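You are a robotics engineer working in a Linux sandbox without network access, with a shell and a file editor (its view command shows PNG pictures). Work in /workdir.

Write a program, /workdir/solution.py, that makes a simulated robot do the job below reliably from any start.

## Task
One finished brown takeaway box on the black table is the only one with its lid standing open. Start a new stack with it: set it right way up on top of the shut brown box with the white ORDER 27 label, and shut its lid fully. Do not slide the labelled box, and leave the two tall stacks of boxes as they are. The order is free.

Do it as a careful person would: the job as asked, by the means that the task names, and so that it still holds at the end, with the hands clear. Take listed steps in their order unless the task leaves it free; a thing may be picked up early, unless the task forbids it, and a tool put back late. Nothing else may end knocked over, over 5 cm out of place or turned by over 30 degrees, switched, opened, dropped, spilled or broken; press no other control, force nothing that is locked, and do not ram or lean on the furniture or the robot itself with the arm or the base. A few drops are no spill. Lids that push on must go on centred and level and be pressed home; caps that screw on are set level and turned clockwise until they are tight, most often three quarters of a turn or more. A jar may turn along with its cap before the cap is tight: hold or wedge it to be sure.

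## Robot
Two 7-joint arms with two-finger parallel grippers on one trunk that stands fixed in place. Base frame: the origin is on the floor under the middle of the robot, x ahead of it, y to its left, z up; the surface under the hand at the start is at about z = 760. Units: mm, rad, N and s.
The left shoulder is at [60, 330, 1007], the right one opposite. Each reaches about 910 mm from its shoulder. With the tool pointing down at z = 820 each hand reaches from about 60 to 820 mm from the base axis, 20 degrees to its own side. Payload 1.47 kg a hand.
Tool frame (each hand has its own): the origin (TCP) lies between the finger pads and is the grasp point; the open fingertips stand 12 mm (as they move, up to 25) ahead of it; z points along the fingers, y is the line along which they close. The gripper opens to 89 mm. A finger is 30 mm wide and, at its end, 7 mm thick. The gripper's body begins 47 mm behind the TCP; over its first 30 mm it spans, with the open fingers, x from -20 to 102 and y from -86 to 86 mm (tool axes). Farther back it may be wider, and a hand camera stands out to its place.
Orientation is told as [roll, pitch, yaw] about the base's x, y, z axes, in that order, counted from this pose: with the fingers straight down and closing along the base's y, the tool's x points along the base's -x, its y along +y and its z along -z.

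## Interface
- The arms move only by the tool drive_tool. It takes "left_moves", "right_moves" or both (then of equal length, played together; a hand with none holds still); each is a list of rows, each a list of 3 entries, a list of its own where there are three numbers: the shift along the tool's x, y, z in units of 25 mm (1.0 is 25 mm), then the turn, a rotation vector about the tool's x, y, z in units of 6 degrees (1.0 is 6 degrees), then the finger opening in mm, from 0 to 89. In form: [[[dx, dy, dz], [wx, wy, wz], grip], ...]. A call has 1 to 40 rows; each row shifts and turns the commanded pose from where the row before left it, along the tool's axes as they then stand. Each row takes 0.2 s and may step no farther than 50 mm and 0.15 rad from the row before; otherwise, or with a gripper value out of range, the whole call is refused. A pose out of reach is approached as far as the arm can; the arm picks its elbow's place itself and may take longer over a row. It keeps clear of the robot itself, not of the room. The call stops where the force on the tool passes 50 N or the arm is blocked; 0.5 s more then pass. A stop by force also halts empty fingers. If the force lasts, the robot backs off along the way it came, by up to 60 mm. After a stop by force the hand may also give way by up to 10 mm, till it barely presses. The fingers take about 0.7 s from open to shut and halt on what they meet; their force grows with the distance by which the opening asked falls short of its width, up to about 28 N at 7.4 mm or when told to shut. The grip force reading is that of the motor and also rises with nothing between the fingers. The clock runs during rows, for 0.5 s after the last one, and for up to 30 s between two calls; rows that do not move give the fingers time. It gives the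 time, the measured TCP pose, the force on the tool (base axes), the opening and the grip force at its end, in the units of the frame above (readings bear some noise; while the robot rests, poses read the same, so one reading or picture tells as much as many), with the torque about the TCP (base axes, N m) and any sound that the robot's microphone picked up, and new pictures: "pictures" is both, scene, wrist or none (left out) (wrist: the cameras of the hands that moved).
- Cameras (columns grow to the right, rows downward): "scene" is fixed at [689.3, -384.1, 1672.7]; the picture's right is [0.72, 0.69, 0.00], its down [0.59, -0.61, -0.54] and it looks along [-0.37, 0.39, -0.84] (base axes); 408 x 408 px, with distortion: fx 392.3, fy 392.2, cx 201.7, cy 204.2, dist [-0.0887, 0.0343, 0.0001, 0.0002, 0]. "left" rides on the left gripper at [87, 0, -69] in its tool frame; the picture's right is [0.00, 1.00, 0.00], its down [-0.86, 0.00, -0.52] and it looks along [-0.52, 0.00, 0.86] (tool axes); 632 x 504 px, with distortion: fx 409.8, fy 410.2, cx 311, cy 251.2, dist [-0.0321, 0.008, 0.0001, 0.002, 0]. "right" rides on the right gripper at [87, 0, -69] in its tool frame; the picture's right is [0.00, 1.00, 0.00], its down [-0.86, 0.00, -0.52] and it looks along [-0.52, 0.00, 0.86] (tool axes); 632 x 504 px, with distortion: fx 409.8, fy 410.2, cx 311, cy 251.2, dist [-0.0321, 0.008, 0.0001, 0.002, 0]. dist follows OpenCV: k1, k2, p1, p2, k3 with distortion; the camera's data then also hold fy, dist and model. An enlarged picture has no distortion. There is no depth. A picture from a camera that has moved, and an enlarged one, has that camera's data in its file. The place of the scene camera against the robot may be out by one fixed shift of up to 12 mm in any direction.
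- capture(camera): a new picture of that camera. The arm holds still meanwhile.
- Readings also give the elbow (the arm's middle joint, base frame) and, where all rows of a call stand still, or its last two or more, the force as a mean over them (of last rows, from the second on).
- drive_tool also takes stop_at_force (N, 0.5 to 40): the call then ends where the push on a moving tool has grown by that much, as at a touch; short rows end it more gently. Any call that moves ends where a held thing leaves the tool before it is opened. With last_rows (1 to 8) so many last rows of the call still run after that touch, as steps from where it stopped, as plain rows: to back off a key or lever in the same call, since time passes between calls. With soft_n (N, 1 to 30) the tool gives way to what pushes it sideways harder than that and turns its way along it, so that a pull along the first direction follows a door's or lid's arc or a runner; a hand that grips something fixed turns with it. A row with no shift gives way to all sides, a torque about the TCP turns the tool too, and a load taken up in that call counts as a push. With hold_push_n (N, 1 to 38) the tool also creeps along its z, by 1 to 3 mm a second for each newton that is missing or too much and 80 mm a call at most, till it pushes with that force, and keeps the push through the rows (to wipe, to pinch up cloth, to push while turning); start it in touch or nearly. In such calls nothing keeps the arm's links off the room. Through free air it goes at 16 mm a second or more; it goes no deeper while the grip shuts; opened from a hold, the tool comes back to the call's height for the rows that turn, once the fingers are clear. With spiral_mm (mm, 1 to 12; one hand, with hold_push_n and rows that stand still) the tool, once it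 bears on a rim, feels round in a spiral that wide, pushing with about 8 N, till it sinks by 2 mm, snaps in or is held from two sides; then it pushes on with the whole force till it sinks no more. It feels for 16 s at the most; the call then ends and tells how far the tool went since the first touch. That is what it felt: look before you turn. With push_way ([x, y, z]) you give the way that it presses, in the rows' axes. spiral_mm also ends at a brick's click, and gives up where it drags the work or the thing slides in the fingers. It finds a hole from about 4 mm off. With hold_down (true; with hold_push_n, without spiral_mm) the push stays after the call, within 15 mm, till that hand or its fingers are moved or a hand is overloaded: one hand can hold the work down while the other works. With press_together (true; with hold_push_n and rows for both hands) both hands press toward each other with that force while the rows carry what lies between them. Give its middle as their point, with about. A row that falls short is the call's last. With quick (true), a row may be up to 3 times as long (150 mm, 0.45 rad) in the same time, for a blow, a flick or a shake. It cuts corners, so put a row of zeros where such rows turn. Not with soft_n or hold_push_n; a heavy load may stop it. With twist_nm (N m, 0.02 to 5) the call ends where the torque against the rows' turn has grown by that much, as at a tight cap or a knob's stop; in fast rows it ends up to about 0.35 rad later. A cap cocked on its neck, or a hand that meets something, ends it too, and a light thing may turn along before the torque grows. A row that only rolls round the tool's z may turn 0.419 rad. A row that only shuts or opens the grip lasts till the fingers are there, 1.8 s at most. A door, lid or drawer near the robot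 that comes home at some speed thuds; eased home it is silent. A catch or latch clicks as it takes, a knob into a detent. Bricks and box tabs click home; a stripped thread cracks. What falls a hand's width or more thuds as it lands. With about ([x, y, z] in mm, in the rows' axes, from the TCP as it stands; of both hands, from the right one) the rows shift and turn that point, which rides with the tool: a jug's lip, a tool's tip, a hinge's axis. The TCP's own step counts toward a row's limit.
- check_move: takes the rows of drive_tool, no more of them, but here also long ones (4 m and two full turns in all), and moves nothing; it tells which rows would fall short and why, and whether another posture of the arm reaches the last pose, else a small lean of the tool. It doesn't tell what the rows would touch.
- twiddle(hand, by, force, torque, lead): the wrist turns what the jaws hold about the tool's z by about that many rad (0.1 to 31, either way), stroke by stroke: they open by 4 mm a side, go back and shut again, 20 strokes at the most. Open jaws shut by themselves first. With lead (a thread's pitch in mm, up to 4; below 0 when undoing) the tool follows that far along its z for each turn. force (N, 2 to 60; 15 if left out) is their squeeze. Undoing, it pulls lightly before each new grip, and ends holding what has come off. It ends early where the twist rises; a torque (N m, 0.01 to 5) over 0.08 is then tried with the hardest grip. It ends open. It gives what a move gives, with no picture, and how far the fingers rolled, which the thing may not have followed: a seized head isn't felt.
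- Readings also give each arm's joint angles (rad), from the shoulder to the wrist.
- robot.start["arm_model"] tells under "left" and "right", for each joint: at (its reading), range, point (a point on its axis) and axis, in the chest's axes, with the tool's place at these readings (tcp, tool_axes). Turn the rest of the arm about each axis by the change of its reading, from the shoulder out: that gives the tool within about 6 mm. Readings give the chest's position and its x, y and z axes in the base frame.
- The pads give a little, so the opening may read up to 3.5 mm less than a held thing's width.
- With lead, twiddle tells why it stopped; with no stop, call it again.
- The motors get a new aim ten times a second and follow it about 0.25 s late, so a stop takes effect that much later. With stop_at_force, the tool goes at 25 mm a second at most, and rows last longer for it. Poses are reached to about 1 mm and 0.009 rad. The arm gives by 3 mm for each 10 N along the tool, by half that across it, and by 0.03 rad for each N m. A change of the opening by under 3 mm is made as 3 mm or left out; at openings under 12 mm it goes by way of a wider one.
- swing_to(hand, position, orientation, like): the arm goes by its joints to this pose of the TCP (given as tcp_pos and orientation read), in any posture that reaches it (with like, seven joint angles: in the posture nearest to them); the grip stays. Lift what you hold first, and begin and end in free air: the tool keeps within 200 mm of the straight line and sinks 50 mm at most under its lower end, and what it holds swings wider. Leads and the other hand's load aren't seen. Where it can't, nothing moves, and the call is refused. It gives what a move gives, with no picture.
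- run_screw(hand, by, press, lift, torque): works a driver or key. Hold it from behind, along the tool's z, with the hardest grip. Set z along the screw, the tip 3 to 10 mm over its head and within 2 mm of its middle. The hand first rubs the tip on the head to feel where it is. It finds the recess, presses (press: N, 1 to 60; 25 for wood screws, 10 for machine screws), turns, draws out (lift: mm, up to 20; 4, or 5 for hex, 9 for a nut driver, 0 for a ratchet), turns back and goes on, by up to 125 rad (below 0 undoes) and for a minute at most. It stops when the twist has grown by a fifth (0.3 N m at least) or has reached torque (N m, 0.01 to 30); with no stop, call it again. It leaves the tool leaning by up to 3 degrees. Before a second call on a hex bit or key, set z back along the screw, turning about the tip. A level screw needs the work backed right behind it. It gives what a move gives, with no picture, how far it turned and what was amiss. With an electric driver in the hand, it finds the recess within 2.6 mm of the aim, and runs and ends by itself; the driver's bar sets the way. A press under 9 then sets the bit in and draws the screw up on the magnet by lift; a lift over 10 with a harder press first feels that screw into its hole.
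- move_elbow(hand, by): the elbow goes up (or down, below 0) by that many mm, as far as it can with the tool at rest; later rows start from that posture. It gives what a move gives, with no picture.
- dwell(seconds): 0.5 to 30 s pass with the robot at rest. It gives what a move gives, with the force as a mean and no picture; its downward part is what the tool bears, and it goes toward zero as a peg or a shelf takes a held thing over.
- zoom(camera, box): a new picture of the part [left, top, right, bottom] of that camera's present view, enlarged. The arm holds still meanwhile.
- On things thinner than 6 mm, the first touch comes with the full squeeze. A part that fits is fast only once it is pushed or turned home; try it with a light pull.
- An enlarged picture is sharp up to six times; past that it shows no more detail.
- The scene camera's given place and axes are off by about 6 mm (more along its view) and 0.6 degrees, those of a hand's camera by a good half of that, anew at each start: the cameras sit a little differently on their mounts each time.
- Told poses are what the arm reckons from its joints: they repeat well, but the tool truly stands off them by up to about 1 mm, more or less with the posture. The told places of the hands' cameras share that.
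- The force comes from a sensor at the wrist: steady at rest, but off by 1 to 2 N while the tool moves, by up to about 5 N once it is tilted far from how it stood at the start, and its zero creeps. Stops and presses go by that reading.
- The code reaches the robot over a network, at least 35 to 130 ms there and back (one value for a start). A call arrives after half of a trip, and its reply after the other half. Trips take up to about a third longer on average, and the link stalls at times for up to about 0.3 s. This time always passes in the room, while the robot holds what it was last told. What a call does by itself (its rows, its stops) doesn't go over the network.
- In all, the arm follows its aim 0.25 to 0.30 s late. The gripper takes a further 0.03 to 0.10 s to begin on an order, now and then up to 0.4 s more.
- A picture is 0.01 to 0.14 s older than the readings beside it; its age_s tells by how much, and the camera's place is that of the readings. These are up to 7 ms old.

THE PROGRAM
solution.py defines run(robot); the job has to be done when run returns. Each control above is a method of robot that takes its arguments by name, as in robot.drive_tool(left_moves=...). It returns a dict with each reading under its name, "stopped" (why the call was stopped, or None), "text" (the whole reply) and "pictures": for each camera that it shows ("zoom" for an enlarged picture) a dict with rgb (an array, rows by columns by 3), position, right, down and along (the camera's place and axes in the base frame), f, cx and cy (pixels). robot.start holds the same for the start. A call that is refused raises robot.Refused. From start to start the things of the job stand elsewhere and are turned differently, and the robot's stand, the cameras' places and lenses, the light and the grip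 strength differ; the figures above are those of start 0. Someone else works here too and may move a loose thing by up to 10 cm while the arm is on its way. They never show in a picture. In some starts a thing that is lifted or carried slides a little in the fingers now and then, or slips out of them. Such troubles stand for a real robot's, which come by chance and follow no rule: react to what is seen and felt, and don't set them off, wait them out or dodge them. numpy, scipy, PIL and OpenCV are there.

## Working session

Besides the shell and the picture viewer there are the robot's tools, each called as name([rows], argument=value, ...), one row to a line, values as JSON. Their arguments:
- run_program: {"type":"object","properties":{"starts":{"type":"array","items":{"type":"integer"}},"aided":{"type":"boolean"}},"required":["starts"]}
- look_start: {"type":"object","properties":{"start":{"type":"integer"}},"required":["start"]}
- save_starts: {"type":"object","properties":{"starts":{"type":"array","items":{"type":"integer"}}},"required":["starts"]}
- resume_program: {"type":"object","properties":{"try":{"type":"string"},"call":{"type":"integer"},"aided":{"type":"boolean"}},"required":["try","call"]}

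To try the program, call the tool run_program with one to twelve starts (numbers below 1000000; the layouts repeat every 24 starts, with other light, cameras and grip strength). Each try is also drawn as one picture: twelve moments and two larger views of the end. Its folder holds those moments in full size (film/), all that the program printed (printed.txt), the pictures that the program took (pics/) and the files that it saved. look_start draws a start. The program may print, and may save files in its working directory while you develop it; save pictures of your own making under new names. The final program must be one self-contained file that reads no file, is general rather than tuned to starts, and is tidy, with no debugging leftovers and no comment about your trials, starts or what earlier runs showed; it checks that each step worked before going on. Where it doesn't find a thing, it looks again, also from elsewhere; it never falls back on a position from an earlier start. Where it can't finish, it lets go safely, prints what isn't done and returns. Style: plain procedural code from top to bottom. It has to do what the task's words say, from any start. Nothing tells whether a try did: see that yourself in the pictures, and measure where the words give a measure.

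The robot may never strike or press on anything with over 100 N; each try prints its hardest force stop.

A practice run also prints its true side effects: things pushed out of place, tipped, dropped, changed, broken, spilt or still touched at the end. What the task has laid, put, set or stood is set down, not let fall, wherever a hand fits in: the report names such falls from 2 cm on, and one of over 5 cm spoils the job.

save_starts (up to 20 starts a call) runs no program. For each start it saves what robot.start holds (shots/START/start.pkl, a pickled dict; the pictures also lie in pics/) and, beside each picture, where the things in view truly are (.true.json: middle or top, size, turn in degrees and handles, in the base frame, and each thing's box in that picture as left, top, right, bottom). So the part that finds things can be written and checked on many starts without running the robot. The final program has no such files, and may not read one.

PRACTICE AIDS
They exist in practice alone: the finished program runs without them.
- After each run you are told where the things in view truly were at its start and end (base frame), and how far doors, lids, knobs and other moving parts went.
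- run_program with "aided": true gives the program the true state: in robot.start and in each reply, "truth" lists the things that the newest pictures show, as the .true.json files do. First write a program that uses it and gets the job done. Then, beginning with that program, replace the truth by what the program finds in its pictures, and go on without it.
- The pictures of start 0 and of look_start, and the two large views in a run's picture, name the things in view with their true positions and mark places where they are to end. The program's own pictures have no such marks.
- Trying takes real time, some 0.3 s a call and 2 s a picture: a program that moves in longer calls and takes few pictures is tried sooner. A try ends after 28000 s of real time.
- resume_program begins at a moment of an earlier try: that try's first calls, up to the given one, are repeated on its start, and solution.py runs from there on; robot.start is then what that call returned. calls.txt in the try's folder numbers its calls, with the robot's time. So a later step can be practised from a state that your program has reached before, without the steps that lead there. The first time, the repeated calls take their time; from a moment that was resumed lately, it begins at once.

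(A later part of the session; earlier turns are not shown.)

run_program(starts=[108,137,146,144], aided=true)

```text
start 108: the program ran to its end; ended at 366 s after 326 calls; force stops 0; side effects: none; picture: runs/022_start108/film.png
truly, at the start (base frame, mm): takeaway box middle [620.0, -231.0, 789.0], turned 90.0 degrees; order box middle [610.0, 209.0, 789.0], turned -75.0 degrees; box lid middle [620.0, -50.0, 874.0], turned to 98.0 degrees (shut 0.0, open 98.0)
truly, at the end (base frame, mm): takeaway box middle [610.0, 218.0, 853.0], turned 105.0 degrees; order box middle [610.0, 210.0, 789.0], turned -75.0 degrees; box lid middle [611.0, 214.0, 872.0], turned to -0.0 degrees (shut 0.0, open 98.0); box lid middle [554.0, 700.0, 1065.0], turned to -0.0 degrees (shut 0.0, open 98.0); box lid middle [561.0, 715.0, 1130.0], turned to -0.0 degrees (shut 0.0, open 98.0); takeaway box middle [557.0, 715.0, 1111.0], turned 180.0 degrees; takeaway box middle [551.0, 700.0, 1046.0], turned 180.0 degrees; box lid middle [571.0, 697.0, 1001.0], turned to -0.0 degrees (shut 0.0, open 98.0); takeaway box middle [567.0, 697.0, 982.0], turned 176.0 degrees; box lid middle [609.0, 214.0, 808.0], turned to -0.0 degrees (shut 0.0, open 98.0); box lid middle [570.0, 706.0, 936.0], turned to -0.0 degrees (shut 0.0, open 98.0)
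truly, parts that move: box lid turns from 0 (shut) to 98 (open) degrees: 98 at the start, 98 to 98 on the way, 98 at the end; tray right corner tab turns from 90 (shut) to 0 (open) degrees: -0.1 at the start, -0.1 to -0.1 on the way, -0.1 at the end; tray right corner tab turns from 90 (shut) to 0 (open) degrees: -0 at the start, -0 to -0 on the way, -0 at the end; tray right corner tab turns from 90 (shut) to 0 (open) degrees: -0 at the start, -0 to -0 on the way, -0 at the end; tray right corner tab turns from 90 (shut) to 0 (open) degrees: -0 at the start, -0 to -0 on the way, -0 at the end; tray right corner tab turns from 90 (shut) to 0 (open) degrees: 0.3 at the start, 0.3 to 0.3 on the way, 0.3 at the end; tray right corner tab turns from 90 (shut) to 0 (open) degrees: 0.3 at the start, 0.3 to 0.3 on the way, 0.3 at the end; tray right corner tab turns from 90 (shut) to 0 (open) degrees: -0 at the start, -0 to -0 on the way, -0 at the end
Done: the box stands on the labelled box with its lid shut.

start 137: the program ran to its end; ended at 837 s after 1061 calls; force stops 0; side effects: none; picture: runs/022_start137/film.png
truly, at the start (base frame, mm): takeaway box middle [570.0, -80.0, 789.0], turned 90.0 degrees; order box middle [504.0, 286.0, 789.0], turned 164.0 degrees; box lid middle [570.0, 100.0, 874.0], turned to 98.0 degrees (shut 0.0, open 98.0)
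truly, at the end (base frame, mm): takeaway box middle [531.0, 168.0, 853.0], turned 84.0 degrees; box lid middle [550.0, 348.0, 939.0], turned to 98.0 degrees (shut 0.0, open 98.0); box lid middle [508.0, 285.0, 808.0], turned to -0.0 degrees (shut 0.0, open 98.0)
truly, parts that move: box lid turns from 0 (shut) to 98 (open) degrees: 98 at the start, 85.5 to 98 on the way, 85.5 at the end; box lid turns from 0 (shut) to 98 (open) degrees: 98 at the start, 98 to 98 on the way, 98 at the end; box lid turns from 0 (shut) to 98 (open) degrees: -0 at the start, -0 to -0 on the way, -0 at the end; tray right corner tab turns from 90 (shut) to 0 (open) degrees: -0.1 at the start, -0.1 to -0.1 on the way, -0.1 at the end; tray right corner tab turns from 90 (shut) to 0 (open) degrees: -0 at the start, -0 to -0 on the way, -0 at the end; tray right corner tab turns from 90 (shut) to 0 (open) degrees: -0 at the start, -0 to -0 on the way, -0 at the end; tray right corner tab turns from 90 (shut) to 0 (open) degrees: -0 at the start, -0 to -0 on the way, -0 at the end; tray right corner tab turns from 90 (shut) to 0 (open) degrees: 0.3 at the start, 0.3 to 0.3 on the way, 0.3 at the end
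Not done: the box is not stacked and shut; it is not on the stack

start 146: the program ran to its end; ended at 783 s after 1072 calls; force stops 0; side effects: none; picture: runs/022_start146/film.png
truly, at the start (base frame, mm): takeaway box middle [520.0, -81.0, 789.0], turned 90.0 degrees; box lid middle [520.0, 100.0, 874.0], turned to 98.0 degrees (shut 0.0, open 98.0)
truly, at the end (base frame, mm): takeaway box middle [503.0, 195.0, 853.0], turned 94.0 degrees; box lid middle [491.0, 375.0, 939.0], turned to 98.0 degrees (shut 0.0, open 98.0); box lid middle [524.0, 255.0, 808.0], turned to -0.0 degrees (shut 0.0, open 98.0)
truly, parts that move: box lid turns from 0 (shut) to 98 (open) degrees: 98 at the start, 94 to 98 on the way, 94 at the end; box lid turns from 0 (shut) to 98 (open) degrees: 98 at the start, 98 to 98 on the way, 98 at the end; box lid turns from 0 (shut) to 98 (open) degrees: -0 at the start, -0 to -0 on the way, -0 at the end; tray right corner tab turns from 90 (shut) to 0 (open) degrees: -0.1 at the start, -0.1 to -0.1 on the way, -0.1 at the end; tray right corner tab turns from 90 (shut) to 0 (open) degrees: -0 at the start, -0 to -0 on the way, -0 at the end; tray right corner tab turns from 90 (shut) to 0 (open) degrees: -0 at the start, -0 to -0 on the way, -0 at the end; tray right corner tab turns from 90 (shut) to 0 (open) degrees: -0 at the start, -0 to -0 on the way, -0 at the end; tray right corner tab turns from 90 (shut) to 0 (open) degrees: 0.3 at the start, 0.3 to 0.3 on the way, 0.3 at the end
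Not done: the box is not stacked and shut; it is not on the stack

start 144: the program ran to its end; ended at 348 s after 309 calls; force stops 0; side effects: none; picture: runs/022_start144/film.png
truly, at the start (base frame, mm): takeaway box middle [470.0, -131.0, 789.0], turned 90.0 degrees; box lid middle [470.0, 50.0, 874.0], turned to 98.0 degrees (shut 0.0, open 98.0); box lid middle [450.0, 234.0, 808.0], turned to -0.0 degrees (shut 0.0, open 98.0); sleeve of 6 oz foam cups middle [659.0, -428.0, 975.0], turned -90.0 degrees
truly, at the end (base frame, mm): takeaway box middle [449.0, 234.0, 853.0], turned 88.0 degrees; box lid middle [449.0, 230.0, 872.0], turned to -0.0 degrees (shut 0.0, open 98.0); box lid middle [449.0, 235.0, 808.0], turned to -0.0 degrees (shut 0.0, open 98.0)
truly, parts that move: box lid turns from 0 (shut) to 98 (open) degrees: 98 at the start, 98 to 98 on the way, 98 at the end; box lid turns from 0 (shut) to 98 (open) degrees: -0 at the start, -0 to -0 on the way, -0 at the end; box lid turns from 0 (shut) to 98 (open) degrees: 98 at the start, 98 to 98 on the way, 98 at the end; tray right corner tab turns from 90 (shut) to 0 (open) degrees: -0.1 at the start, -0.1 to -0.1 on the way, -0.1 at the end; tray right corner tab turns from 90 (shut) to 0 (open) degrees: -0 at the start, -0 to -0 on the way, -0 at the end; tray right corner tab turns from 90 (shut) to 0 (open) degrees: -0 at the start, -0 to -0 on the way, -0 at the end; tray right corner tab turns from 90 (shut) to 0 (open) degrees: -0 at the start, -0 to -0 on the way, -0 at the end; tray right corner tab turns from 90 (shut) to 0 (open) degrees: 0.3 at the start, 0.3 to 0.3 on the way, 0.3 at the end
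Done: the box stands on the labelled box with its lid shut.
```

```bash
cd /workdir; cat dev/main.py
```

```text
"""Set the open takeaway box on the labelled box and shut its lid.

The right hand pinches the tray's side wall and carries the box while the left hand watches.
The left hand then pushes the lid shut while the right hand watches.  Both boxes are found by
fitting the outline of a card model to the pictures of the hands' cameras.

A box is a dict: "at" (the middle of the tray's underside), "axes" (x toward the hinge, z up)
and "lid" (the angle by which it is open).  A tool pose is a pair of position and axes.
Units are mm and degrees.
"""
import cv2
import numpy as np
from scipy.ndimage import maximum_filter
from scipy.spatial.transform import Rotation

TABLE_Z = 760.0
BOX_HEIGHT = 64.0
STACK_Z = TABLE_Z + BOX_HEIGHT
CARRY_Z = STACK_Z + 32.0
LID_OPEN = 98.0
HINGE = np.array([117.0, 0.0, 0.0])
TOP_MIDDLE = np.array([-5.5, 0.0, BOX_HEIGHT])
UP = np.array([0.0, 0.0, 1.0])

TOOL_DOWN = np.diag([-1.0, 1.0, -1.0])
CAMERA_AT = np.array([87.0, 0.0, -69.0])
CAMERA_ALONG = np.array([-0.518, 0.0, 0.855])
FINGERTIP = 25.0

ATTEMPTS = 10
# Other places to look from: for each hand, a spot on the table and the camera's offset from it.
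LOOKOUTS = [(((520, 170, TABLE_Z), (-260, 20, 540)), ((520, -170, TABLE_Z), (-260, -20, 540))),
            (((600, 60, TABLE_Z), (-150, 170, 560)), ((600, -60, TABLE_Z), (-150, -170, 560))),
            (((480, 330, TABLE_Z), (-220, -40, 540)), ((520, 200, TABLE_Z), (-250, -300, 520)))]

readings = {}


class Unfinished(Exception):
    """The job cannot be taken any further."""


# ---------------------------------------------------------------- the box's shape

def turn(axes, angles):
    return Rotation.from_euler(axes, angles, degrees=True).as_matrix()


def both_sides(half):
    """A face across the box, from the corners of its left half."""
    return half + [(x, -y, z) for x, y, z in reversed(half)]


def with_mirror(face):
    return [face, [(x, -y, z) for x, y, z in face]]


TRAY = [both_sides([(-118.5, 108.5, 0), (117, 108.5, 0)]),
        both_sides([(-118.5, 108.5, 0), (-118.5, 108.5, 57)]),
        *with_mirror([(-118.5, 108.5, 0), (117, 108.5, 0), (96, 108.5, 46), (89, 108.5, 57),
                      (-118.5, 108.5, 57)])]
LID = [both_sides([(110.5, 115.5, 64.5), (-122, 115.5, 64.5)]),
       both_sides([(117, 108.5, 0), (115.8, 133, 12.5), (110.5, 115.5, 64.5)]),
       both_sides([(-122, 115.5, 64.5), (-127.6, 128, 22.5), (-130, 93, 4)]),
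       *with_mirror([(110.5, 115.5, 64.5), (-122, 115.5, 64.5), (-126, 126.5, 23),
                     (-96, 131, 6), (93, 131, 6), (115.6, 128.7, 15)])]
FACES = np.array([face + face[-1:] * (6 - len(face)) for face in TRAY + LID], float)
FACE_ON_LID = (np.arange(len(FACES)) >= len(TRAY))[:, None]


def edge_samples():
    """Points along all edges, the edges' directions, and whether they belong to the lid."""
    edges = {}
    for number, face in enumerate(TRAY + LID):
        for ends in zip(face, face[1:] + face[:1]):
            edges[tuple(sorted(ends))] = number >= len(TRAY)
    points, ways, on_lid = [], [], []
    for (start, end), lid in edges.items():
        span = np.subtract(end, start)
        count = max(2, int(np.linalg.norm(span) / 8))
        points += [start + span * (k + 0.5) / count for k in range(count)]
        ways += [span / np.linalg.norm(span)] * count
        on_lid += [lid] * count
    return np.array(points), np.array(ways), np.array(on_lid)


EDGE_POINTS, EDGE_WAYS, EDGE_ON_LID = edge_samples()
LABEL_POINTS = TOP_MIDDLE + [[(x, y, 0) for y in range(-44, 45, 4)] for x in range(-16, 17, 4)]


def new_box(at, heading, lid):
    return {"at": np.array(at, float), "axes": turn("z", heading), "lid": lid}


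def heading_of(box):
    return np.degrees(np.arctan2(box["axes"][1, 0], box["axes"][0, 0]))


def tilt_of(box):
    return np.degrees(np.arccos(min(1.0, box["axes"][2, 2])))


def placed(box, points, on_lid=False):
    """Points given on the shut box, in the base frame."""
    swung = (points - HINGE) @ turn("y", box["lid"]).T + HINGE
    return np.where(np.asarray(on_lid)[..., None], swung, points) @ box["axes"].T + box["at"]


# ---------------------------------------------------------------- pictures

def tool_pose(hand):
    angles = np.degrees(readings[hand + "_orientation"])
    return np.array(readings[hand + "_tcp_pos"], float), turn("xyz", angles) @ TOOL_DOWN


def robot_spheres(camera):
    """Middles and radii of spheres that cover what a hand's camera can see of the robot."""
    spheres = []
    for hand in ("left", "right"):
        at, axes = tool_pose(hand)
        half = readings[hand + "_width"] / 2
        parts = [((0, side * (half + out), z), radius) for side in (-1, 1)
                 for out, z, radius in ((4, 10, 15), (8, -4, 18), (12, -18, 20), (22, -34, 22))]
        if hand != camera:
            parts += [((0, 0, z), 62) for z in range(-85, -270, -30)] + [(CAMERA_AT, 32)]
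            forearm = np.linspace(at - 250 * axes[:, 2], readings[hand + "_elbow"], 10)
            spheres += [(middle, 65) for middle in forearm]
        spheres += [(at + axes @ middle, radius) for middle, radius in parts]
    return spheres


def project(view, points):
    local = (points - view["at"]) @ view["axes"].T
    depth = local[..., 2]
    return (local / np.maximum(depth, 1.0)[..., None]) @ view["lens"][:2].T, depth


def sample(image, pixels):
    """The image's values at these pixels, and zero outside of it."""
    grid = pixels.reshape(-1, pixels.shape[-2], 2).astype(np.float32)
    return cv2.remap(image, grid, None, cv2.INTER_LINEAR).reshape(pixels.shape[:-1])


def make_view(camera, picture):
    """An undistorted picture as maps: how warm its colour is, what is card, what is in sight."""
    lens = np.array([[picture["f"], 0, picture["cx"]],
                     [0, picture.get("fy", picture["f"]), picture["cy"]], [0, 0, 1]], float)
    rgb = cv2.undistort(picture["rgb"], lens, np.array(picture.get("dist", [0] * 5), float))
    red, green, blue = cv2.split(cv2.GaussianBlur(rgb.astype(np.float32), (0, 0), 0.8))
    # Overexposed card has lost some of its red and shows as pale yellow.
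    bleached = np.clip((green - 222) / 20, 0, 1) * np.clip((np.minimum(red, green) - blue - 10) / 10, 0, 1)
    warm = np.log((red + 12) / (blue + 12)) + 0.3 * bleached
    view = {"lens": lens, "at": np.array(picture["position"], float),
            "axes": np.array([picture["right"], picture["down"], picture["along"]], float),
            "warm": warm, "blue": blue, "clear": np.zeros_like(blue)}
    view["clear"][6:-6, 6:-6] = 1
    for middle, radius in robot_spheres(camera):
        pixel, depth = project(view, middle)
        if depth > radius + 10:
            size = lens[0, 0] * radius * np.linalg.norm(middle - view["at"]) / depth ** 2
            cv2.circle(view["clear"], (int(pixel[0]), int(pixel[1])), int(size), 0, -1)
    table_warm = float(np.percentile(warm, 12))
    view["card"] = np.clip((warm - table_warm - 0.25) / 0.08, -1, 1) * view["clear"]
    view["clear"][cv2.dilate(blue, np.ones((3, 3))) > 240] = 0  # glare hides a rim
    return view


def look(robot):
    return [make_view(hand, robot.capture(camera=hand)["pictures"][hand])
            for hand in ("left", "right")]


# ---------------------------------------------------------------- fitting a box to pictures

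# How far a fit may stray: along the box's x, y, z, about them, and in the lid's angle.
ON_A_LEVEL = np.array([40, 40, 0.01, 0.01, 0.01, 15, 0.01])
ANY_WAY = np.array([40, 40, 12, 5, 5, 15, 4.0])
IN_THE_GRIP = np.array([6, 0.3, 10, 0.3, 5, 0.3, 0.01])
LID_ONLY = np.array([0.01] * 6 + [10.0])
CAMERA_SLACK = 3.0
WIDE = (35, 28, 20, 14, 10, 7, 5)
NARROW = (16, 12, 8, 6, 5)


def covered(view, pixels, boxes):
    """Which of the pixels show one of the boxes."""
    corners = np.concatenate([placed(box, FACES, FACE_ON_LID) for box in boxes]) - view["at"]
    walls = np.cross(corners, np.roll(corners, -1, axis=1))
    walls *= np.sign(np.sum(walls[:, 0] * corners[:, 2], axis=1))[:, None, None]
    rays = np.c_[pixels, np.ones(len(pixels))] @ np.linalg.inv(view["lens"]).T @ view["axes"]
    return (walls @ rays.T >= -1e-6).all(axis=1).any(axis=0)


def match_outline(view, box, others, reach):
    """For each point of the box's outline: the gap to the nearest rim of card in the picture
    (nan if there is none), and how that gap shrinks as the box or its lid is moved.
    Points at which card stands against card tell nothing and are left out."""
    points = placed(box, EDGE_POINTS, EDGE_ON_LID)
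    pixels, depth = project(view, points)
    scale = view["lens"][0, 0] / np.maximum(depth, 1.0)
    along = project(view, placed(box, EDGE_POINTS + EDGE_WAYS, EDGE_ON_LID))[0] - pixels
    length = np.linalg.norm(along, axis=1)
    along /= length[:, None] + 1e-9
    outward = along[:, ::-1] * [1, -1]
    front, back = (covered(view, pixels + side * outward, [box] + others) for side in (0.7, -0.7))
    outward[front] *= -1
    use = (front != back) & (depth > 40) & (length > 0.25 * scale)
    use &= sample(view["clear"], pixels) > 0.99
    if not use.any():
        return np.zeros(0), np.zeros((0, 7))
    points, pixels, scale, along, outward = (a[use] for a in (points, pixels, scale, along, outward))

    widest = int(min(70, reach * scale.max())) + 3
    offsets = np.arange(-widest, widest + 1)
    line = pixels[:, None] + outward[:, None] * offsets[:, None]
    profile = np.mean([sample(view["warm"], line + k * along[:, None]) for k in (-3, 0, 3)], axis=0)
    clear = sample(view["clear"], line) > 0.99
    fall = (profile[:, :-4] - profile[:, 4:]) * clear[:, :-4] * clear[:, 4:]
    gaps = offsets[2:-2] / scale[:, None]
    worth = np.where((fall > 0.12) & (np.abs(gaps) <= reach), fall / (1 + (gaps / reach) ** 2), 0)
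    gaps = np.where(worth.max(axis=1) > 0, gaps[np.arange(len(gaps)), worth.argmax(axis=1)], np.nan)

    slant = np.sum(outward * (pixels - view["lens"][:2, 2]), axis=1) / view["lens"][0, 0]
    pull = np.c_[outward, -slant] @ view["axes"] @ box["axes"]
    local = (points - box["at"]) @ box["axes"]
    by_lid = np.cross(local - HINGE, pull)[:, 1] * EDGE_ON_LID[use]
    rates = np.c_[pull, np.radians(np.c_[np.cross(local, pull), by_lid])]
    telling = ~np.isnan(gaps) | (sample(view["card"], pixels + 4 * outward) <= 0)
    return gaps[telling], rates[telling]


def fit(box, views, others, slack, reaches):
    """Move the box, and each camera a little, till the outline lies on the pictures' rims.
    The result also tells how many of the outline's points were "seen" there, what "share" of
    the outline these are, the fit's "merit" against other fits, and the cameras' "shifts"."""
    slack = np.r_[slack, np.full(3 * len(views), CAMERA_SLACK)]
    moved = np.zeros(len(slack))
    for reach in reaches:
        gaps, rates = [], []
        for view, shift, own in zip(views, moved[7:].reshape(-1, 3), np.eye(len(views))):
            gap, rate = match_outline({**view, "at": view["at"] + shift}, box, others, reach)
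            gaps.append(gap)
            rates.append(np.c_[rate, np.kron(own, -rate[:, :3] @ box["axes"].T)])
        gaps, rates = np.concatenate(gaps), np.concatenate(rates)
        outline, found = len(gaps), ~np.isnan(gaps)
        gaps, rates, step = gaps[found], rates[found], np.zeros(len(slack))
        for _ in range(3):
            weighted = rates.T / (1 + ((gaps - rates @ step) / (0.4 * reach)) ** 2) / 6.0 ** 2
            step = np.linalg.solve(weighted @ rates + np.diag(slack ** -2),
                                   weighted @ gaps - moved / slack ** 2)
        moved += step
        box = {"at": box["at"] + box["axes"] @ step[:3], "lid": box["lid"] + step[6],
               "axes": box["axes"] @ Rotation.from_rotvec(step[3:6], degrees=True).as_matrix()}
    misses = np.abs(gaps - rates @ step)
    seen = int(np.sum(misses < 3.5))
    share = seen / max(outline, 1)
    return {**box, "seen": seen, "share": share, "merit": share * np.sum(np.exp(-misses / 3)),
            "shifts": moved[7:].reshape(-1, 3)}


def best_of(fits):
    return max(fits, key=lambda box: box["merit"], default=None)


def is_seen(box):
    return box["seen"] >= 60 and box["share"] >= 0.65


def distance(box, other):
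    return np.linalg.norm(box["at"] - other["at"])


def apart(box, other):
    """The farthest that a corner of the one tray is from that of the other."""
    return np.linalg.norm(placed(box, FACES[0]) - placed(other, FACES[0]), axis=1).max()


# ---------------------------------------------------------------- searching the table

CELL = 10.0
MARGIN = 32
GRID = np.stack(np.meshgrid(np.arange(-20, 1130, CELL), np.arange(-720, 810, CELL),
                            np.arange(TABLE_Z, TABLE_Z + 400, CELL), indexing="ij"), axis=-1)
HEADINGS = np.arange(0, 360, 10)
INNER_POINTS = (EDGE_POINTS - [0, 0, 32]) * [0.93, 0.92, 0.85] + [0, 0, 32]


def card_grid(views):
    """For each cell above the table: how clearly the pictures show card in its direction."""
    grid = np.zeros(GRID.shape[:3], np.float32)
    for view in views:
        pixels, depth = project(view, GRID)
        card = sample(view["card"], pixels) * (depth > 40)
        grid += np.minimum(card, 2 * card)
    return grid


def likely_poses(grid, shape, count, labelled=False):
    """The places and headings at which a box in this attitude lies best within card."""
    points = placed(shape, INNER_POINTS, EDGE_ON_LID)[::3]
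    signs = np.ones(len(points))
    if labelled:
        label = placed(shape, LABEL_POINTS).reshape(-1, 3)[::5]
        points, signs = np.r_[points, label], np.r_[signs, -np.ones(len(label))]
    rows, columns = np.subtract(grid.shape[:2], 2 * MARGIN)
    scores = np.zeros((len(HEADINGS), rows, columns), np.float32)
    for score, heading in zip(scores, HEADINGS):
        cells = np.rint((points @ turn("z", heading).T - TABLE_Z * UP) / CELL).astype(int)
        cells = np.clip(cells + [MARGIN, MARGIN, 0], 0, [2 * MARGIN, 2 * MARGIN, grid.shape[2] - 1])
        for (i, j, k), sign in zip(cells, signs):
            score += sign * grid[i:i + rows, j:j + columns, k]
    peaks = np.argwhere(scores == maximum_filter(scores, (5, 7, 7), mode="wrap"))
    best = peaks[np.argsort(-scores[tuple(peaks.T)])[:count]]
    return [{"at": np.r_[GRID[i + MARGIN, j + MARGIN, 0, :2], shape["at"][2]], "lid": shape["lid"],
             "axes": turn("z", HEADINGS[k]) @ shape["axes"]} for k, i, j in best]


def shows_label(view, box):
    """Whether the middle of the box's top is whiter than the card beside it and bears print."""
    label, before, behind = (sample(view["blue"], project(view, placed(box, points))[0]) for points
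                             in (LABEL_POINTS, LABEL_POINTS - [70, 0, 0], LABEL_POINTS + [70, 0, 0]))
    white = np.percentile(label, 80)
    strokes = np.mean(np.abs(np.diff(label, 2)))
    return white > np.clip(1.15 * np.median([before, behind]), 100, 245) and strokes > 0.06 * white


def search_order_box(views):
    guesses = likely_poses(card_grid(views), new_box(TABLE_Z * UP, 0, 0.0), 16, labelled=True)
< truncated lines 330-340 >
...s(lowest - STACK_Z)) < 30 and not inside.any()


def resting_shapes():
    """The ways in which the box can rest: level and open first, then leaning or shut."""
    level = [new_box(z * UP, 0, LID_OPEN) for z in (TABLE_Z, STACK_Z)]
    unusual = [new_box(z * UP, 0, lid) for z in (TABLE_Z, STACK_Z) for lid in (0.0, 45.0, 70.0)]
    for lean in ((0, -15), (0, 14), (0, 28), (16, 0), (-16, 0),
                 (12, -12), (-12, -12), (12, 12), (-12, 12)):
        shape = {"at": np.zeros(3), "axes": turn("xy", lean), "lid": LID_OPEN}
        shape["at"][2] = TABLE_Z - placed(shape, FACES, FACE_ON_LID)[..., 2].min()
        unusual.append(shape)
    return level, unusual


def refit(box, views, order):
    """The resting box, fitted anew, and exactly level if it lies on the table or the stack."""
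    free = fit(box, views, [order], ANY_WAY, WIDE)
    guesses = [new_box([*near["at"][:2], z], heading_of(near),
                       LID_OPEN if near["lid"] > LID_OPEN - 10 else near["lid"])
               for near in (box, free) for z in (TABLE_Z, STACK_Z)
               if tilt_of(near) < 8 and abs(near["at"][2] - z) < 25]
    level = best_of(fit(guess, views, [order], ON_A_LEVEL, NARROW) for guess in guesses)
    return level if level and level["merit"] > 0.6 * free["merit"] else free


def search_takeaway_box(views, order, expected):
    """The box that is to be moved: open on the table at first, later near where it was left."""
    fits = [refit(expected, views, order)] if expected else []
    grid, best = card_grid(views), None
    for shapes, count in zip(resting_shapes(), (4, 2) if expected else (4,)):
        guesses = [pose for shape in shapes for pose in likely_poses(grid, shape, count)]
        fits += [fit(guess, views, [order], ANY_WAY, WIDE) for guess in guesses
                 if not expected or distance(guess, expected) < 300]
        fits = [box for box in fits if can_rest(box, order)]
        if fits:
            best = refit(best_of(fits), views, order)
            if is_seen(best) and best["share"] > 0.8:
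                break
    return best if best and is_seen(best) else None


def track_order_box(views, order, box):
    """Bring the labelled box's place up to date, by what shows of it beside the other box or else
    by its label.  Tells whether it was seen."""
    again = fit(order, views, [box], ON_A_LEVEL, NARROW)
    if again["seen"] < 30 or again["share"] < 0.65:
        again = search_order_box(views)
        again = again and fit(again, views, [box], ON_A_LEVEL, NARROW)
    order.update(again or {})
    return bool(again)


# ---------------------------------------------------------------- moving the hands

def drive(robot, hand, poses, opening, pace=40.0, **options):
    """Move the hand through the poses by pace mm a row, and tell whether it arrived."""
    at, axes = tool_pose(hand)
    rows, stations = [], []
    for goal, goal_axes in poses:
        shift = goal - at
        spin = Rotation.from_matrix(axes.T @ goal_axes).as_rotvec(degrees=True)
        count = 1 + int(max(np.linalg.norm(shift), 5.5 * np.linalg.norm(spin)) / pace)
        for _ in range(count):
            rows.append([(axes.T @ shift / count / 25).tolist(), (spin / count / 6).tolist(), opening])
            at = at + shift / count
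            axes = axes @ Rotation.from_rotvec(spin / count, degrees=True).as_matrix()
            stations.append(at)
    for first in range(0, len(rows), 40):
        readings.update(robot.drive_tool(**{hand + "_moves": rows[first:first + 40]}, **options))
        short = np.linalg.norm(tool_pose(hand)[0] - stations[first:first + 40][-1])
        if readings["stopped"] or short > 6:
            return False
    return True


def set_fingers(robot, hand, opening):
    readings.update(robot.drive_tool(**{hand + "_moves": [[[0, 0, 0], [0, 0, 0], opening]] * 2}))


def take_posts(robot, left, right, right_opening=89):
    """Move both hands, beginning with the one that makes room for the other."""
    moves = [("left", left, 89), ("right", right, right_opening)]
    if left[0][1] < tool_pose("left")[0][1]:
        moves.reverse()
    for hand, pose, opening in moves:
        drive(robot, hand, [pose], opening)


def aimed(target, offset, yaw):
    """The tool pose that puts the camera at this offset from the target, looking at it."""
    axes = turn("z", yaw) @ TOOL_DOWN
    sight = -np.array(offset) / np.linalg.norm(offset)
    lean = np.cross(axes @ CAMERA_ALONG, sight)
    angle = np.arccos(sight @ axes @ CAMERA_ALONG)
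    axes = Rotation.from_rotvec(lean / np.linalg.norm(lean) * angle).as_matrix() @ axes
    return np.add(target, offset) - axes @ CAMERA_AT, axes


def left_post(place):
    return aimed((place[0], place[1] + 40, STACK_Z), (-250, 110, 420), 30)


def right_post(place):
    return aimed((place[0], place[1] + 30, STACK_Z + 60), (-250, -290, 370), -30)


# ---------------------------------------------------------------- finding both boxes

def survey(robot, order=None, expected=None):
    """Both boxes, as seen from where the hands are or, failing that, from other places."""
    box = None
    for lookout in [None] + LOOKOUTS:
        if lookout:
            take_posts(robot, aimed(*lookout[0], 15), aimed(*lookout[1], -15))
        views = look(robot)
        order = order or search_order_box(views)
        box = (order and search_takeaway_box(views, order, expected)) or box
        if box and track_order_box(views, order, box):
            break
    if not box:
        raise Unfinished("I could not find " + ("it" if order else "the labelled box"))
    return order, box


def stacked_pose(order, z=STACK_Z):
    """Square on the labelled box, a little toward the front since the open lid weighs at the back."""
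    box = new_box([*placed(order, TOP_MIDDLE)[:2], z], 50 + (heading_of(order) - 50) % 90, LID_OPEN)
    return {**box, "at": placed(box, np.array([-2.0, 0.0, 0.0]))}


def is_stacked(box, order):
    offset = placed(box, TOP_MIDDLE) - placed(order, TOP_MIDDLE) - BOX_HEIGHT * UP
    twist = (heading_of(box) - heading_of(order) + 45) % 90 - 45
    return tilt_of(box) < 3.5 and np.linalg.norm(offset) < 18 and abs(twist) < 7


# ---------------------------------------------------------------- carrying the box

GRIP_AT = np.array([52.0, 106.0, 40.0])
GRIP_AXES = turn("zy", (180, -30)) @ TOOL_DOWN


def grip_pose(box, back=0.0):
    """The right hand's pose astride the tray's side wall, or drawn back from there on a slope
    that keeps its camera clear of the lid."""
    return placed(box, GRIP_AT + back * np.array([-0.66, 0.0, 0.75])), box["axes"] @ GRIP_AXES


def hover_pose(box):
    at, axes = grip_pose(box, 120)
    return at + turn("z", heading_of(box)) @ [-40, 0, 175], axes


def box_at_hand():
    """Where the box is if the right hand holds it as it was gripped."""
    at, axes = tool_pose("right")
    axes = axes @ GRIP_AXES.T
    return {"at": at - axes @ GRIP_AT, "axes": axes, "lid": LID_OPEN}


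def is_holding():
    return 0.7 < readings["right_width"] < 5


def let_go(robot):
    """Open the right hand and take it away.  A box that has slipped out may lean its lid over
    the hand's camera, so the hand dips and goes toward the tray's front before it rises."""
    at, axes = tool_pose("right")
    front = turn("z", heading_of(box_at_hand())) @ [-1, 0, 0]
    low = np.r_[at[:2], min(at[2], STACK_Z + GRIP_AT[2])]
    set_fingers(robot, "right", 55)
    drive(robot, "right", [(low, axes)], 55, 5, stop_at_force=3)
    low = tool_pose("right")[0] + 3 * UP
    drive(robot, "right", [(low + 120 * front, axes), (low + 135 * front + 30 * UP, axes)], 55, 12)
    drive(robot, "right", [(low + 135 * front + 230 * UP, axes)], 60, 30)


def take_hold(robot, box, order):
    """Close in on the wall in stages, checking that the box stays put, and pinch it.
    Tells whether it is held."""
    for back, pace, options in ((120, 30, {}), (60, 15, {}), (0, 5, {"stop_at_force": 3})):
        before, box = box, refit(box, look(robot), order)
        if not (is_seen(box) and apart(box, before) < 25
                and drive(robot, "right", [grip_pose(box, back)], 60, pace, **options)):
            return False
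    before, box = box, refit(box, look(robot), order)
    if is_seen(box) and apart(box, before) < 15:
        set_fingers(robot, "right", 0)
    return is_holding()


def carry(robot, box, goal, pace=10.0, **options):
    """Move the hand so that the box in it, which is now at box, comes to the goal."""
    if is_holding():
        at, axes = tool_pose("right")
        swing = goal["axes"] @ box["axes"].T
        drive(robot, "right", [(goal["at"] + swing @ (at - box["at"]), swing @ axes)], 0, pace, **options)


def lower(robot, floor):
    """Lower the held box till it is felt to land, twice at one height.  Tells whether it was."""
    at, axes = tool_pose("right")
    lowest, landed = at - (box_at_hand()["at"][2] - floor + 15) * UP, np.inf
    for _ in range(5):
        drive(robot, "right", [(lowest, axes)], 0, 3, stop_at_force=3)
        if not (is_holding() and readings["stopped"]):
            break
        before, landed = landed, tool_pose("right")[0][2]
        if before - landed < 3:
            return True
    return False


def level_in_the_air(box):
    return new_box([*box["at"][:2], CARRY_Z], heading_of(box), box["lid"])


def sits_well(box):
    """Whether the box is seen in the right hand, and has slid no more than a little in it."""
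    slide = np.linalg.norm(grip_pose(box)[0] - tool_pose("right")[0])
    return (box["seen"] >= 30 and box["share"] >= 0.7
            and slide < 15 and apart(box, box_at_hand()) < 40)


def set_on_stack(robot, order):
    """Carry the held box over the labelled one in legs, levelling it where it has slid in the
    fingers, and lower it.  Tells whether it rests there."""
    box = box_at_hand()
    # The grip says where the box is just now, which shows how each camera is off.
    shifts = fit(box, look(robot), [order], LID_ONLY, WIDE)["shifts"]
    carry(robot, box, {**box, "at": box["at"] + 25 * UP})
    carry(robot, box_at_hand(), level_in_the_air(box))
    for _ in range(16):
        if not is_holding():
            break
        views = [{**view, "at": view["at"] + shift} for view, shift in zip(look(robot), shifts)]
        box = fit(box_at_hand(), views, [order], IN_THE_GRIP, WIDE)
        tracked = track_order_box(views, order, box)
        goal = stacked_pose(order, CARRY_Z)
        way = distance(box, goal)
        if not sits_well(box) or (way < 150 and not tracked):
            break
        if apart(box, level_in_the_air(box)) > 12:
            carry(robot, box, level_in_the_air(box), stop_at_force=3)
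        elif apart(box, goal) > 15:
            goal["at"] = box["at"] + (goal["at"] - box["at"]) / np.ceil(way / 130)
            drive(robot, "left", [left_post(goal["at"])], 89)
            carry(robot, box, goal, stop_at_force=3)
        else:
            carry(robot, box, goal)
            if is_holding() and lower(robot, STACK_Z):
                return True
            carry(robot, box_at_hand(), level_in_the_air(box_at_hand()))
    return False


def set_down(robot, order):
    """Set the held box down where it is, or farther back if it would land on the other's edge."""
    box = box_at_hand()
    away = (box["at"] - order["at"]) * [1, 1, 0]
    way = np.linalg.norm(away)
    if 170 < way < 330:
        raised = box["at"] + 20 * UP
        carry(robot, box, {**box, "at": raised})
        carry(robot, box_at_hand(), {**box, "at": raised + away * (330 / way - 1)})
    if is_holding():
        lower(robot, TABLE_Z)


def move_box(robot, box, order):
    """One go at setting the box on the labelled one.  Gives where the box should be now."""
    if box["lid"] < 70:
        raise Unfinished("its lid has fallen over the wall by which I carry it")
    take_posts(robot, left_post(box["at"]), hover_pose(box), 60)
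    if not take_hold(robot, box, order):
        back = max(120.0, np.linalg.norm(tool_pose("right")[0] - grip_pose(box)[0]))
        drive(robot, "right", [grip_pose(box, back), hover_pose(box)], 60, 20)
        return box
    if not set_on_stack(robot, order) and is_holding():
        set_down(robot, order)
    left_at = box_at_hand()
    let_go(robot)
    drive(robot, "left", [left_post((left_at["at"] + order["at"]) / 2)], 89)
    if distance(left_at, order) < 130:
        drive(robot, "right", [right_post(order["at"])], 89)
    return left_at


# ---------------------------------------------------------------- shutting the lid

PUSH_AT = np.array([-88.0, 0.0, 65.0])


def push_pose(box, lid, behind=0.0, above=0.0):
    """The left hand's pose with its shut fingertips on the outside of the lid at this angle."""
    point = placed({**box, "lid": lid}, PUSH_AT, True)
    return point + box["axes"] @ [12 + behind, 0, FINGERTIP + above], box["axes"] @ TOOL_DOWN


def shut_lid(robot, box, order):
    """Push the lid over from behind and press it home.  Tells whether it was felt to be home."""
    start = box["lid"]
    clear = push_pose(box, LID_OPEN, 30, 115)
    home = False
    if drive(robot, "left", [clear], 0):
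        now = refit(box, look(robot), order)
        if is_seen(now) and apart(now, box) < 15:
            sweep = [push_pose(box, lid) for lid in np.arange(start, 19, -6)]
            if (drive(robot, "left", [push_pose(box, start, 30, 10)], 0, 25)
                    and drive(robot, "left", sweep + [push_pose(box, 0, 0, 20)], 0, 12)):
                drive(robot, "left", [push_pose(box, 0, 0, -8)], 0, 3, stop_at_force=3)
                gap = tool_pose("left")[0][2] - push_pose(box, 0)[0][2]
                home = bool(readings["stopped"]) and gap < 4
    at, axes = tool_pose("left")
    drive(robot, "left", [(np.r_[at[:2], min(at[2] + 110, clear[0][2])], axes), left_post(box["at"])], 0)
    set_fingers(robot, "left", 89)
    return home


# ---------------------------------------------------------------- the job

def do_job(robot):
    order, box = survey(robot)
    pressed = False
    for _ in range(ATTEMPTS):
        if not is_stacked(box, order):
            expected = move_box(robot, box, order)
        else:
            pressed = shut_lid(robot, box, order)
            expected = {**box, "lid": 0.0} if pressed else box
        order, box = survey(robot, order, expected)
        if pressed and is_stacked(box, order) and box["lid"] < 6:
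            return
    raise Unfinished("its lid is not shut" if is_stacked(box, order) else "it is not on the stack")


def run(robot):
    readings.update(robot.start)
    try:
        do_job(robot)
        print("Done: the box stands on the labelled box with its lid shut.")
    except (Unfinished, robot.Refused) as reason:
        if is_holding():
            lower(robot, TABLE_Z)
            let_go(robot)
        print("Not done: the box is not stacked and shut;", reason)
```

```bash
cd /workdir; cat dev/lg.sh; cat dev/mk.sh; cat dev/drops.py; cat dev/wrap.py; cat dev/ed.py; ls runs | tail -8
```

```text
#!/bin/bash
# lg.sh run [from] [to]: compact log
sed -n "${2:-1},${3:-999}p" runs/$1/log.txt | sed -E 's/ el\[[^]]*\]//; s/\.0,/,/g; s/\.0\]/]/g; s/ +/ /g; s/\(right hand\): the //; s/\([0-9.]+s\)//; s/set_on_stack/SOS/g; s/take_hold/TH/g; s/move_box/MB/g; s/track_order_box/ord/; s/search_takeaway_box/SEARCH/; s/force on the tool changed.*/TOUCH/' | cut -c1-170
cat dev/main.py dev/wrap.py dev/drops.py > solution.py; echo "_DROPS += $1" >> solution.py

# ---- experiment: let the box slip at set distances short of the labelled box, then recover
ATTEMPTS = 14
_DROPS = []
_carry = carry
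def carry(robot, box, goal, pace=10.0, **options):
    if _DROPS and is_holding() and 'order' in _T and abs(goal['at'][2] - CARRY_Z) < 1:
        d, side, yaw = _DROPS[0]
        o = _T['order'][0]
        if np.linalg.norm(goal['at'][:2] - o) < d:
            _DROPS.pop(0)
            mid = new_box([o[0] + side, o[1] - d - 30, CARRY_Z], 90 + yaw, LID_OPEN)
            at0, ax0 = tool_pose('right'); off = (at0 - box['at']) @ box['axes']; rel = box['axes'].T @ ax0
            _carry(robot, box, mid)
            if not is_holding(): return
            _p('=== DROP', d, side, yaw)
            at, axes = tool_pose('right'); st = (axes.T @ np.array([0, 10., 0]) / 25).tolist()
            readings.update(robot.drive_tool(right_moves=[[st, [0, 0, 0], g] for g in (0, 0, 12, 12)]))
            set_fingers(robot, 'right', 0)
            _upd(robot.r.capture(camera='scene')); _p('    fell', _tb(), _T['lid']['handles'])
            at, axes = tool_pose('right'); a = axes @ rel.T
            box = {**box, 'at': at - a @ off, 'axes': a}
    return _carry(robot, box, goal, pace, **options)


# ======================================================== development logging
import pickle as _pk, time as _tm, inspect as _ins
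_LOG = []; _T = {}; _OUT = open('log.txt', 'w')
def _p(*a): print(*a, file=_OUT, flush=True)
def _upd(r):
    for t in r.get('truth') or []:
        if t['name'] == 'takeaway box' and t['centre'][1] < 600: _T['box'] = t
        if t['name'] == 'order box': _T['order'] = (np.array(t['centre'][:2]), t['yaw'])
        if t['name'] == 'box lid':
            if t['now'] == 0 and t['pivot'][2] < 763 and t['centre'][1] < 560 and t['centre'][0] > 300:
                p = np.array(t['pivot'][:2]); u = p - t['handles'][0][:2]; u /= np.linalg.norm(u)
                _T['order'] = (p - 117 * u, np.degrees(np.arctan2(u[1], u[0])))
            elif t['centre'][1] < 600 and t['centre'][0] > 300 and t['centre'][2] > 760: _T['lid'] = t
def _tb():
    if 'box' not in _T: return ''
    b = _T['box']
    return ' || T %s %s tilt %s lid %s ord %s' % (b['centre'], b['yaw'], b['tilt'], _T.get('lid', {}).get('now'), np.round(_T['order'][0]) if 'order' in _T else None)
def _fb(b):
    if not isinstance(b, dict): return str(b)
    return '%s h%.1f t%.1f l%.1f n%s s%.2f' % (np.round(placed(b, np.array([0, 0, 29.])), 1), heading_of(b), tilt_of(b), b['lid'], b.get('seen'), b.get('share', 0))
class _Robot:
    def __init__(s, r): s.r = r; s.start = r.start; s.Refused = r.Refused; s.n = 0; _upd(r.start)
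    def capture(s, **k):
        s.n += 1; r = s.r.capture(**k); _upd(r)
        _LOG.append((s.n, k['camera'], r['pictures'][k['camera']], {a: b for a, b in readings.items() if a not in ('pictures', 'truth')}, dict(_T)))
        return r
    def drive_tool(s, **k):
        s.n += 1; r = s.r.drive_tool(**k); _upd(r); h = 'left' if 'left_moves' in k else 'right'
        ex = [l[:140] for l in r['text'].split('\n') if l.split(':')[0] not in r and 'joints allow' not in l and 'stops so far' not in l and 'changed by' not in l]
        who = [f.function for f in _ins.stack()[1:5] if f.function not in ('drive', 'do_job', 'run', '_run')]
        np.set_printoptions(suppress=True); _p(' #%d %s %s t%.0f %s w%s F%s el%s %s %s' % (s.n, h[0], '<'.join(who[:2]), r['t'], np.round(r[h + '_tcp_pos']), r[h + '_width'], r[h + '_ft_force'], np.round(r[h + '_elbow']), (r['stopped'] or '')[15:75], ex or ''))
        return r
    def __getattr__(s, a): return getattr(s.r, a)
def _logged(name, only=None):
    f = globals()[name]
    def g(*a, **k):
        t = _tm.process_time(); r = f(*a, **k); who = _ins.stack()[1].function
        if only is None or who in only:
            _p('%s<%s: %s (%.1fs)%s' % (name, who, _fb(r), _tm.process_time() - t, _tb()))
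        return r
    globals()[name] = g
for _n in ('search_order_box', 'search_takeaway_box'): _logged(_n)
_tob = track_order_box
def track_order_box(v, o, b):
    r = _tob(v, o, b); _p('  ord', r, _fb(o)); return r
_logged('refit', ('take_hold', 'shut_lid')); _logged('fit', ('set_on_stack', 'held_box'))
_run = run
def run(robot):
    try: _run(_Robot(robot))
    finally: _pk.dump(_LOG, open('log.pkl', 'wb'))
s=open('/workdir/dev/main.py').read()
def rep(a,b):
    global s
    assert s.count(a)==1,(s.count(a),a)
    s=s.replace(a,b)
def block(a,b,new):
    global s
    i=s.index(a); j=s.index(b,i); s=s[:i]+new+s[j:]
def save():
    open('/workdir/dev/main.py','w').write(s)
    open('/workdir/solution.py','w').write(s+open('/workdir/dev/wrap.py').read())
021_start19
021_start21
021_start22
021_start23
022_start108
022_start137
022_start144
022_start146
```

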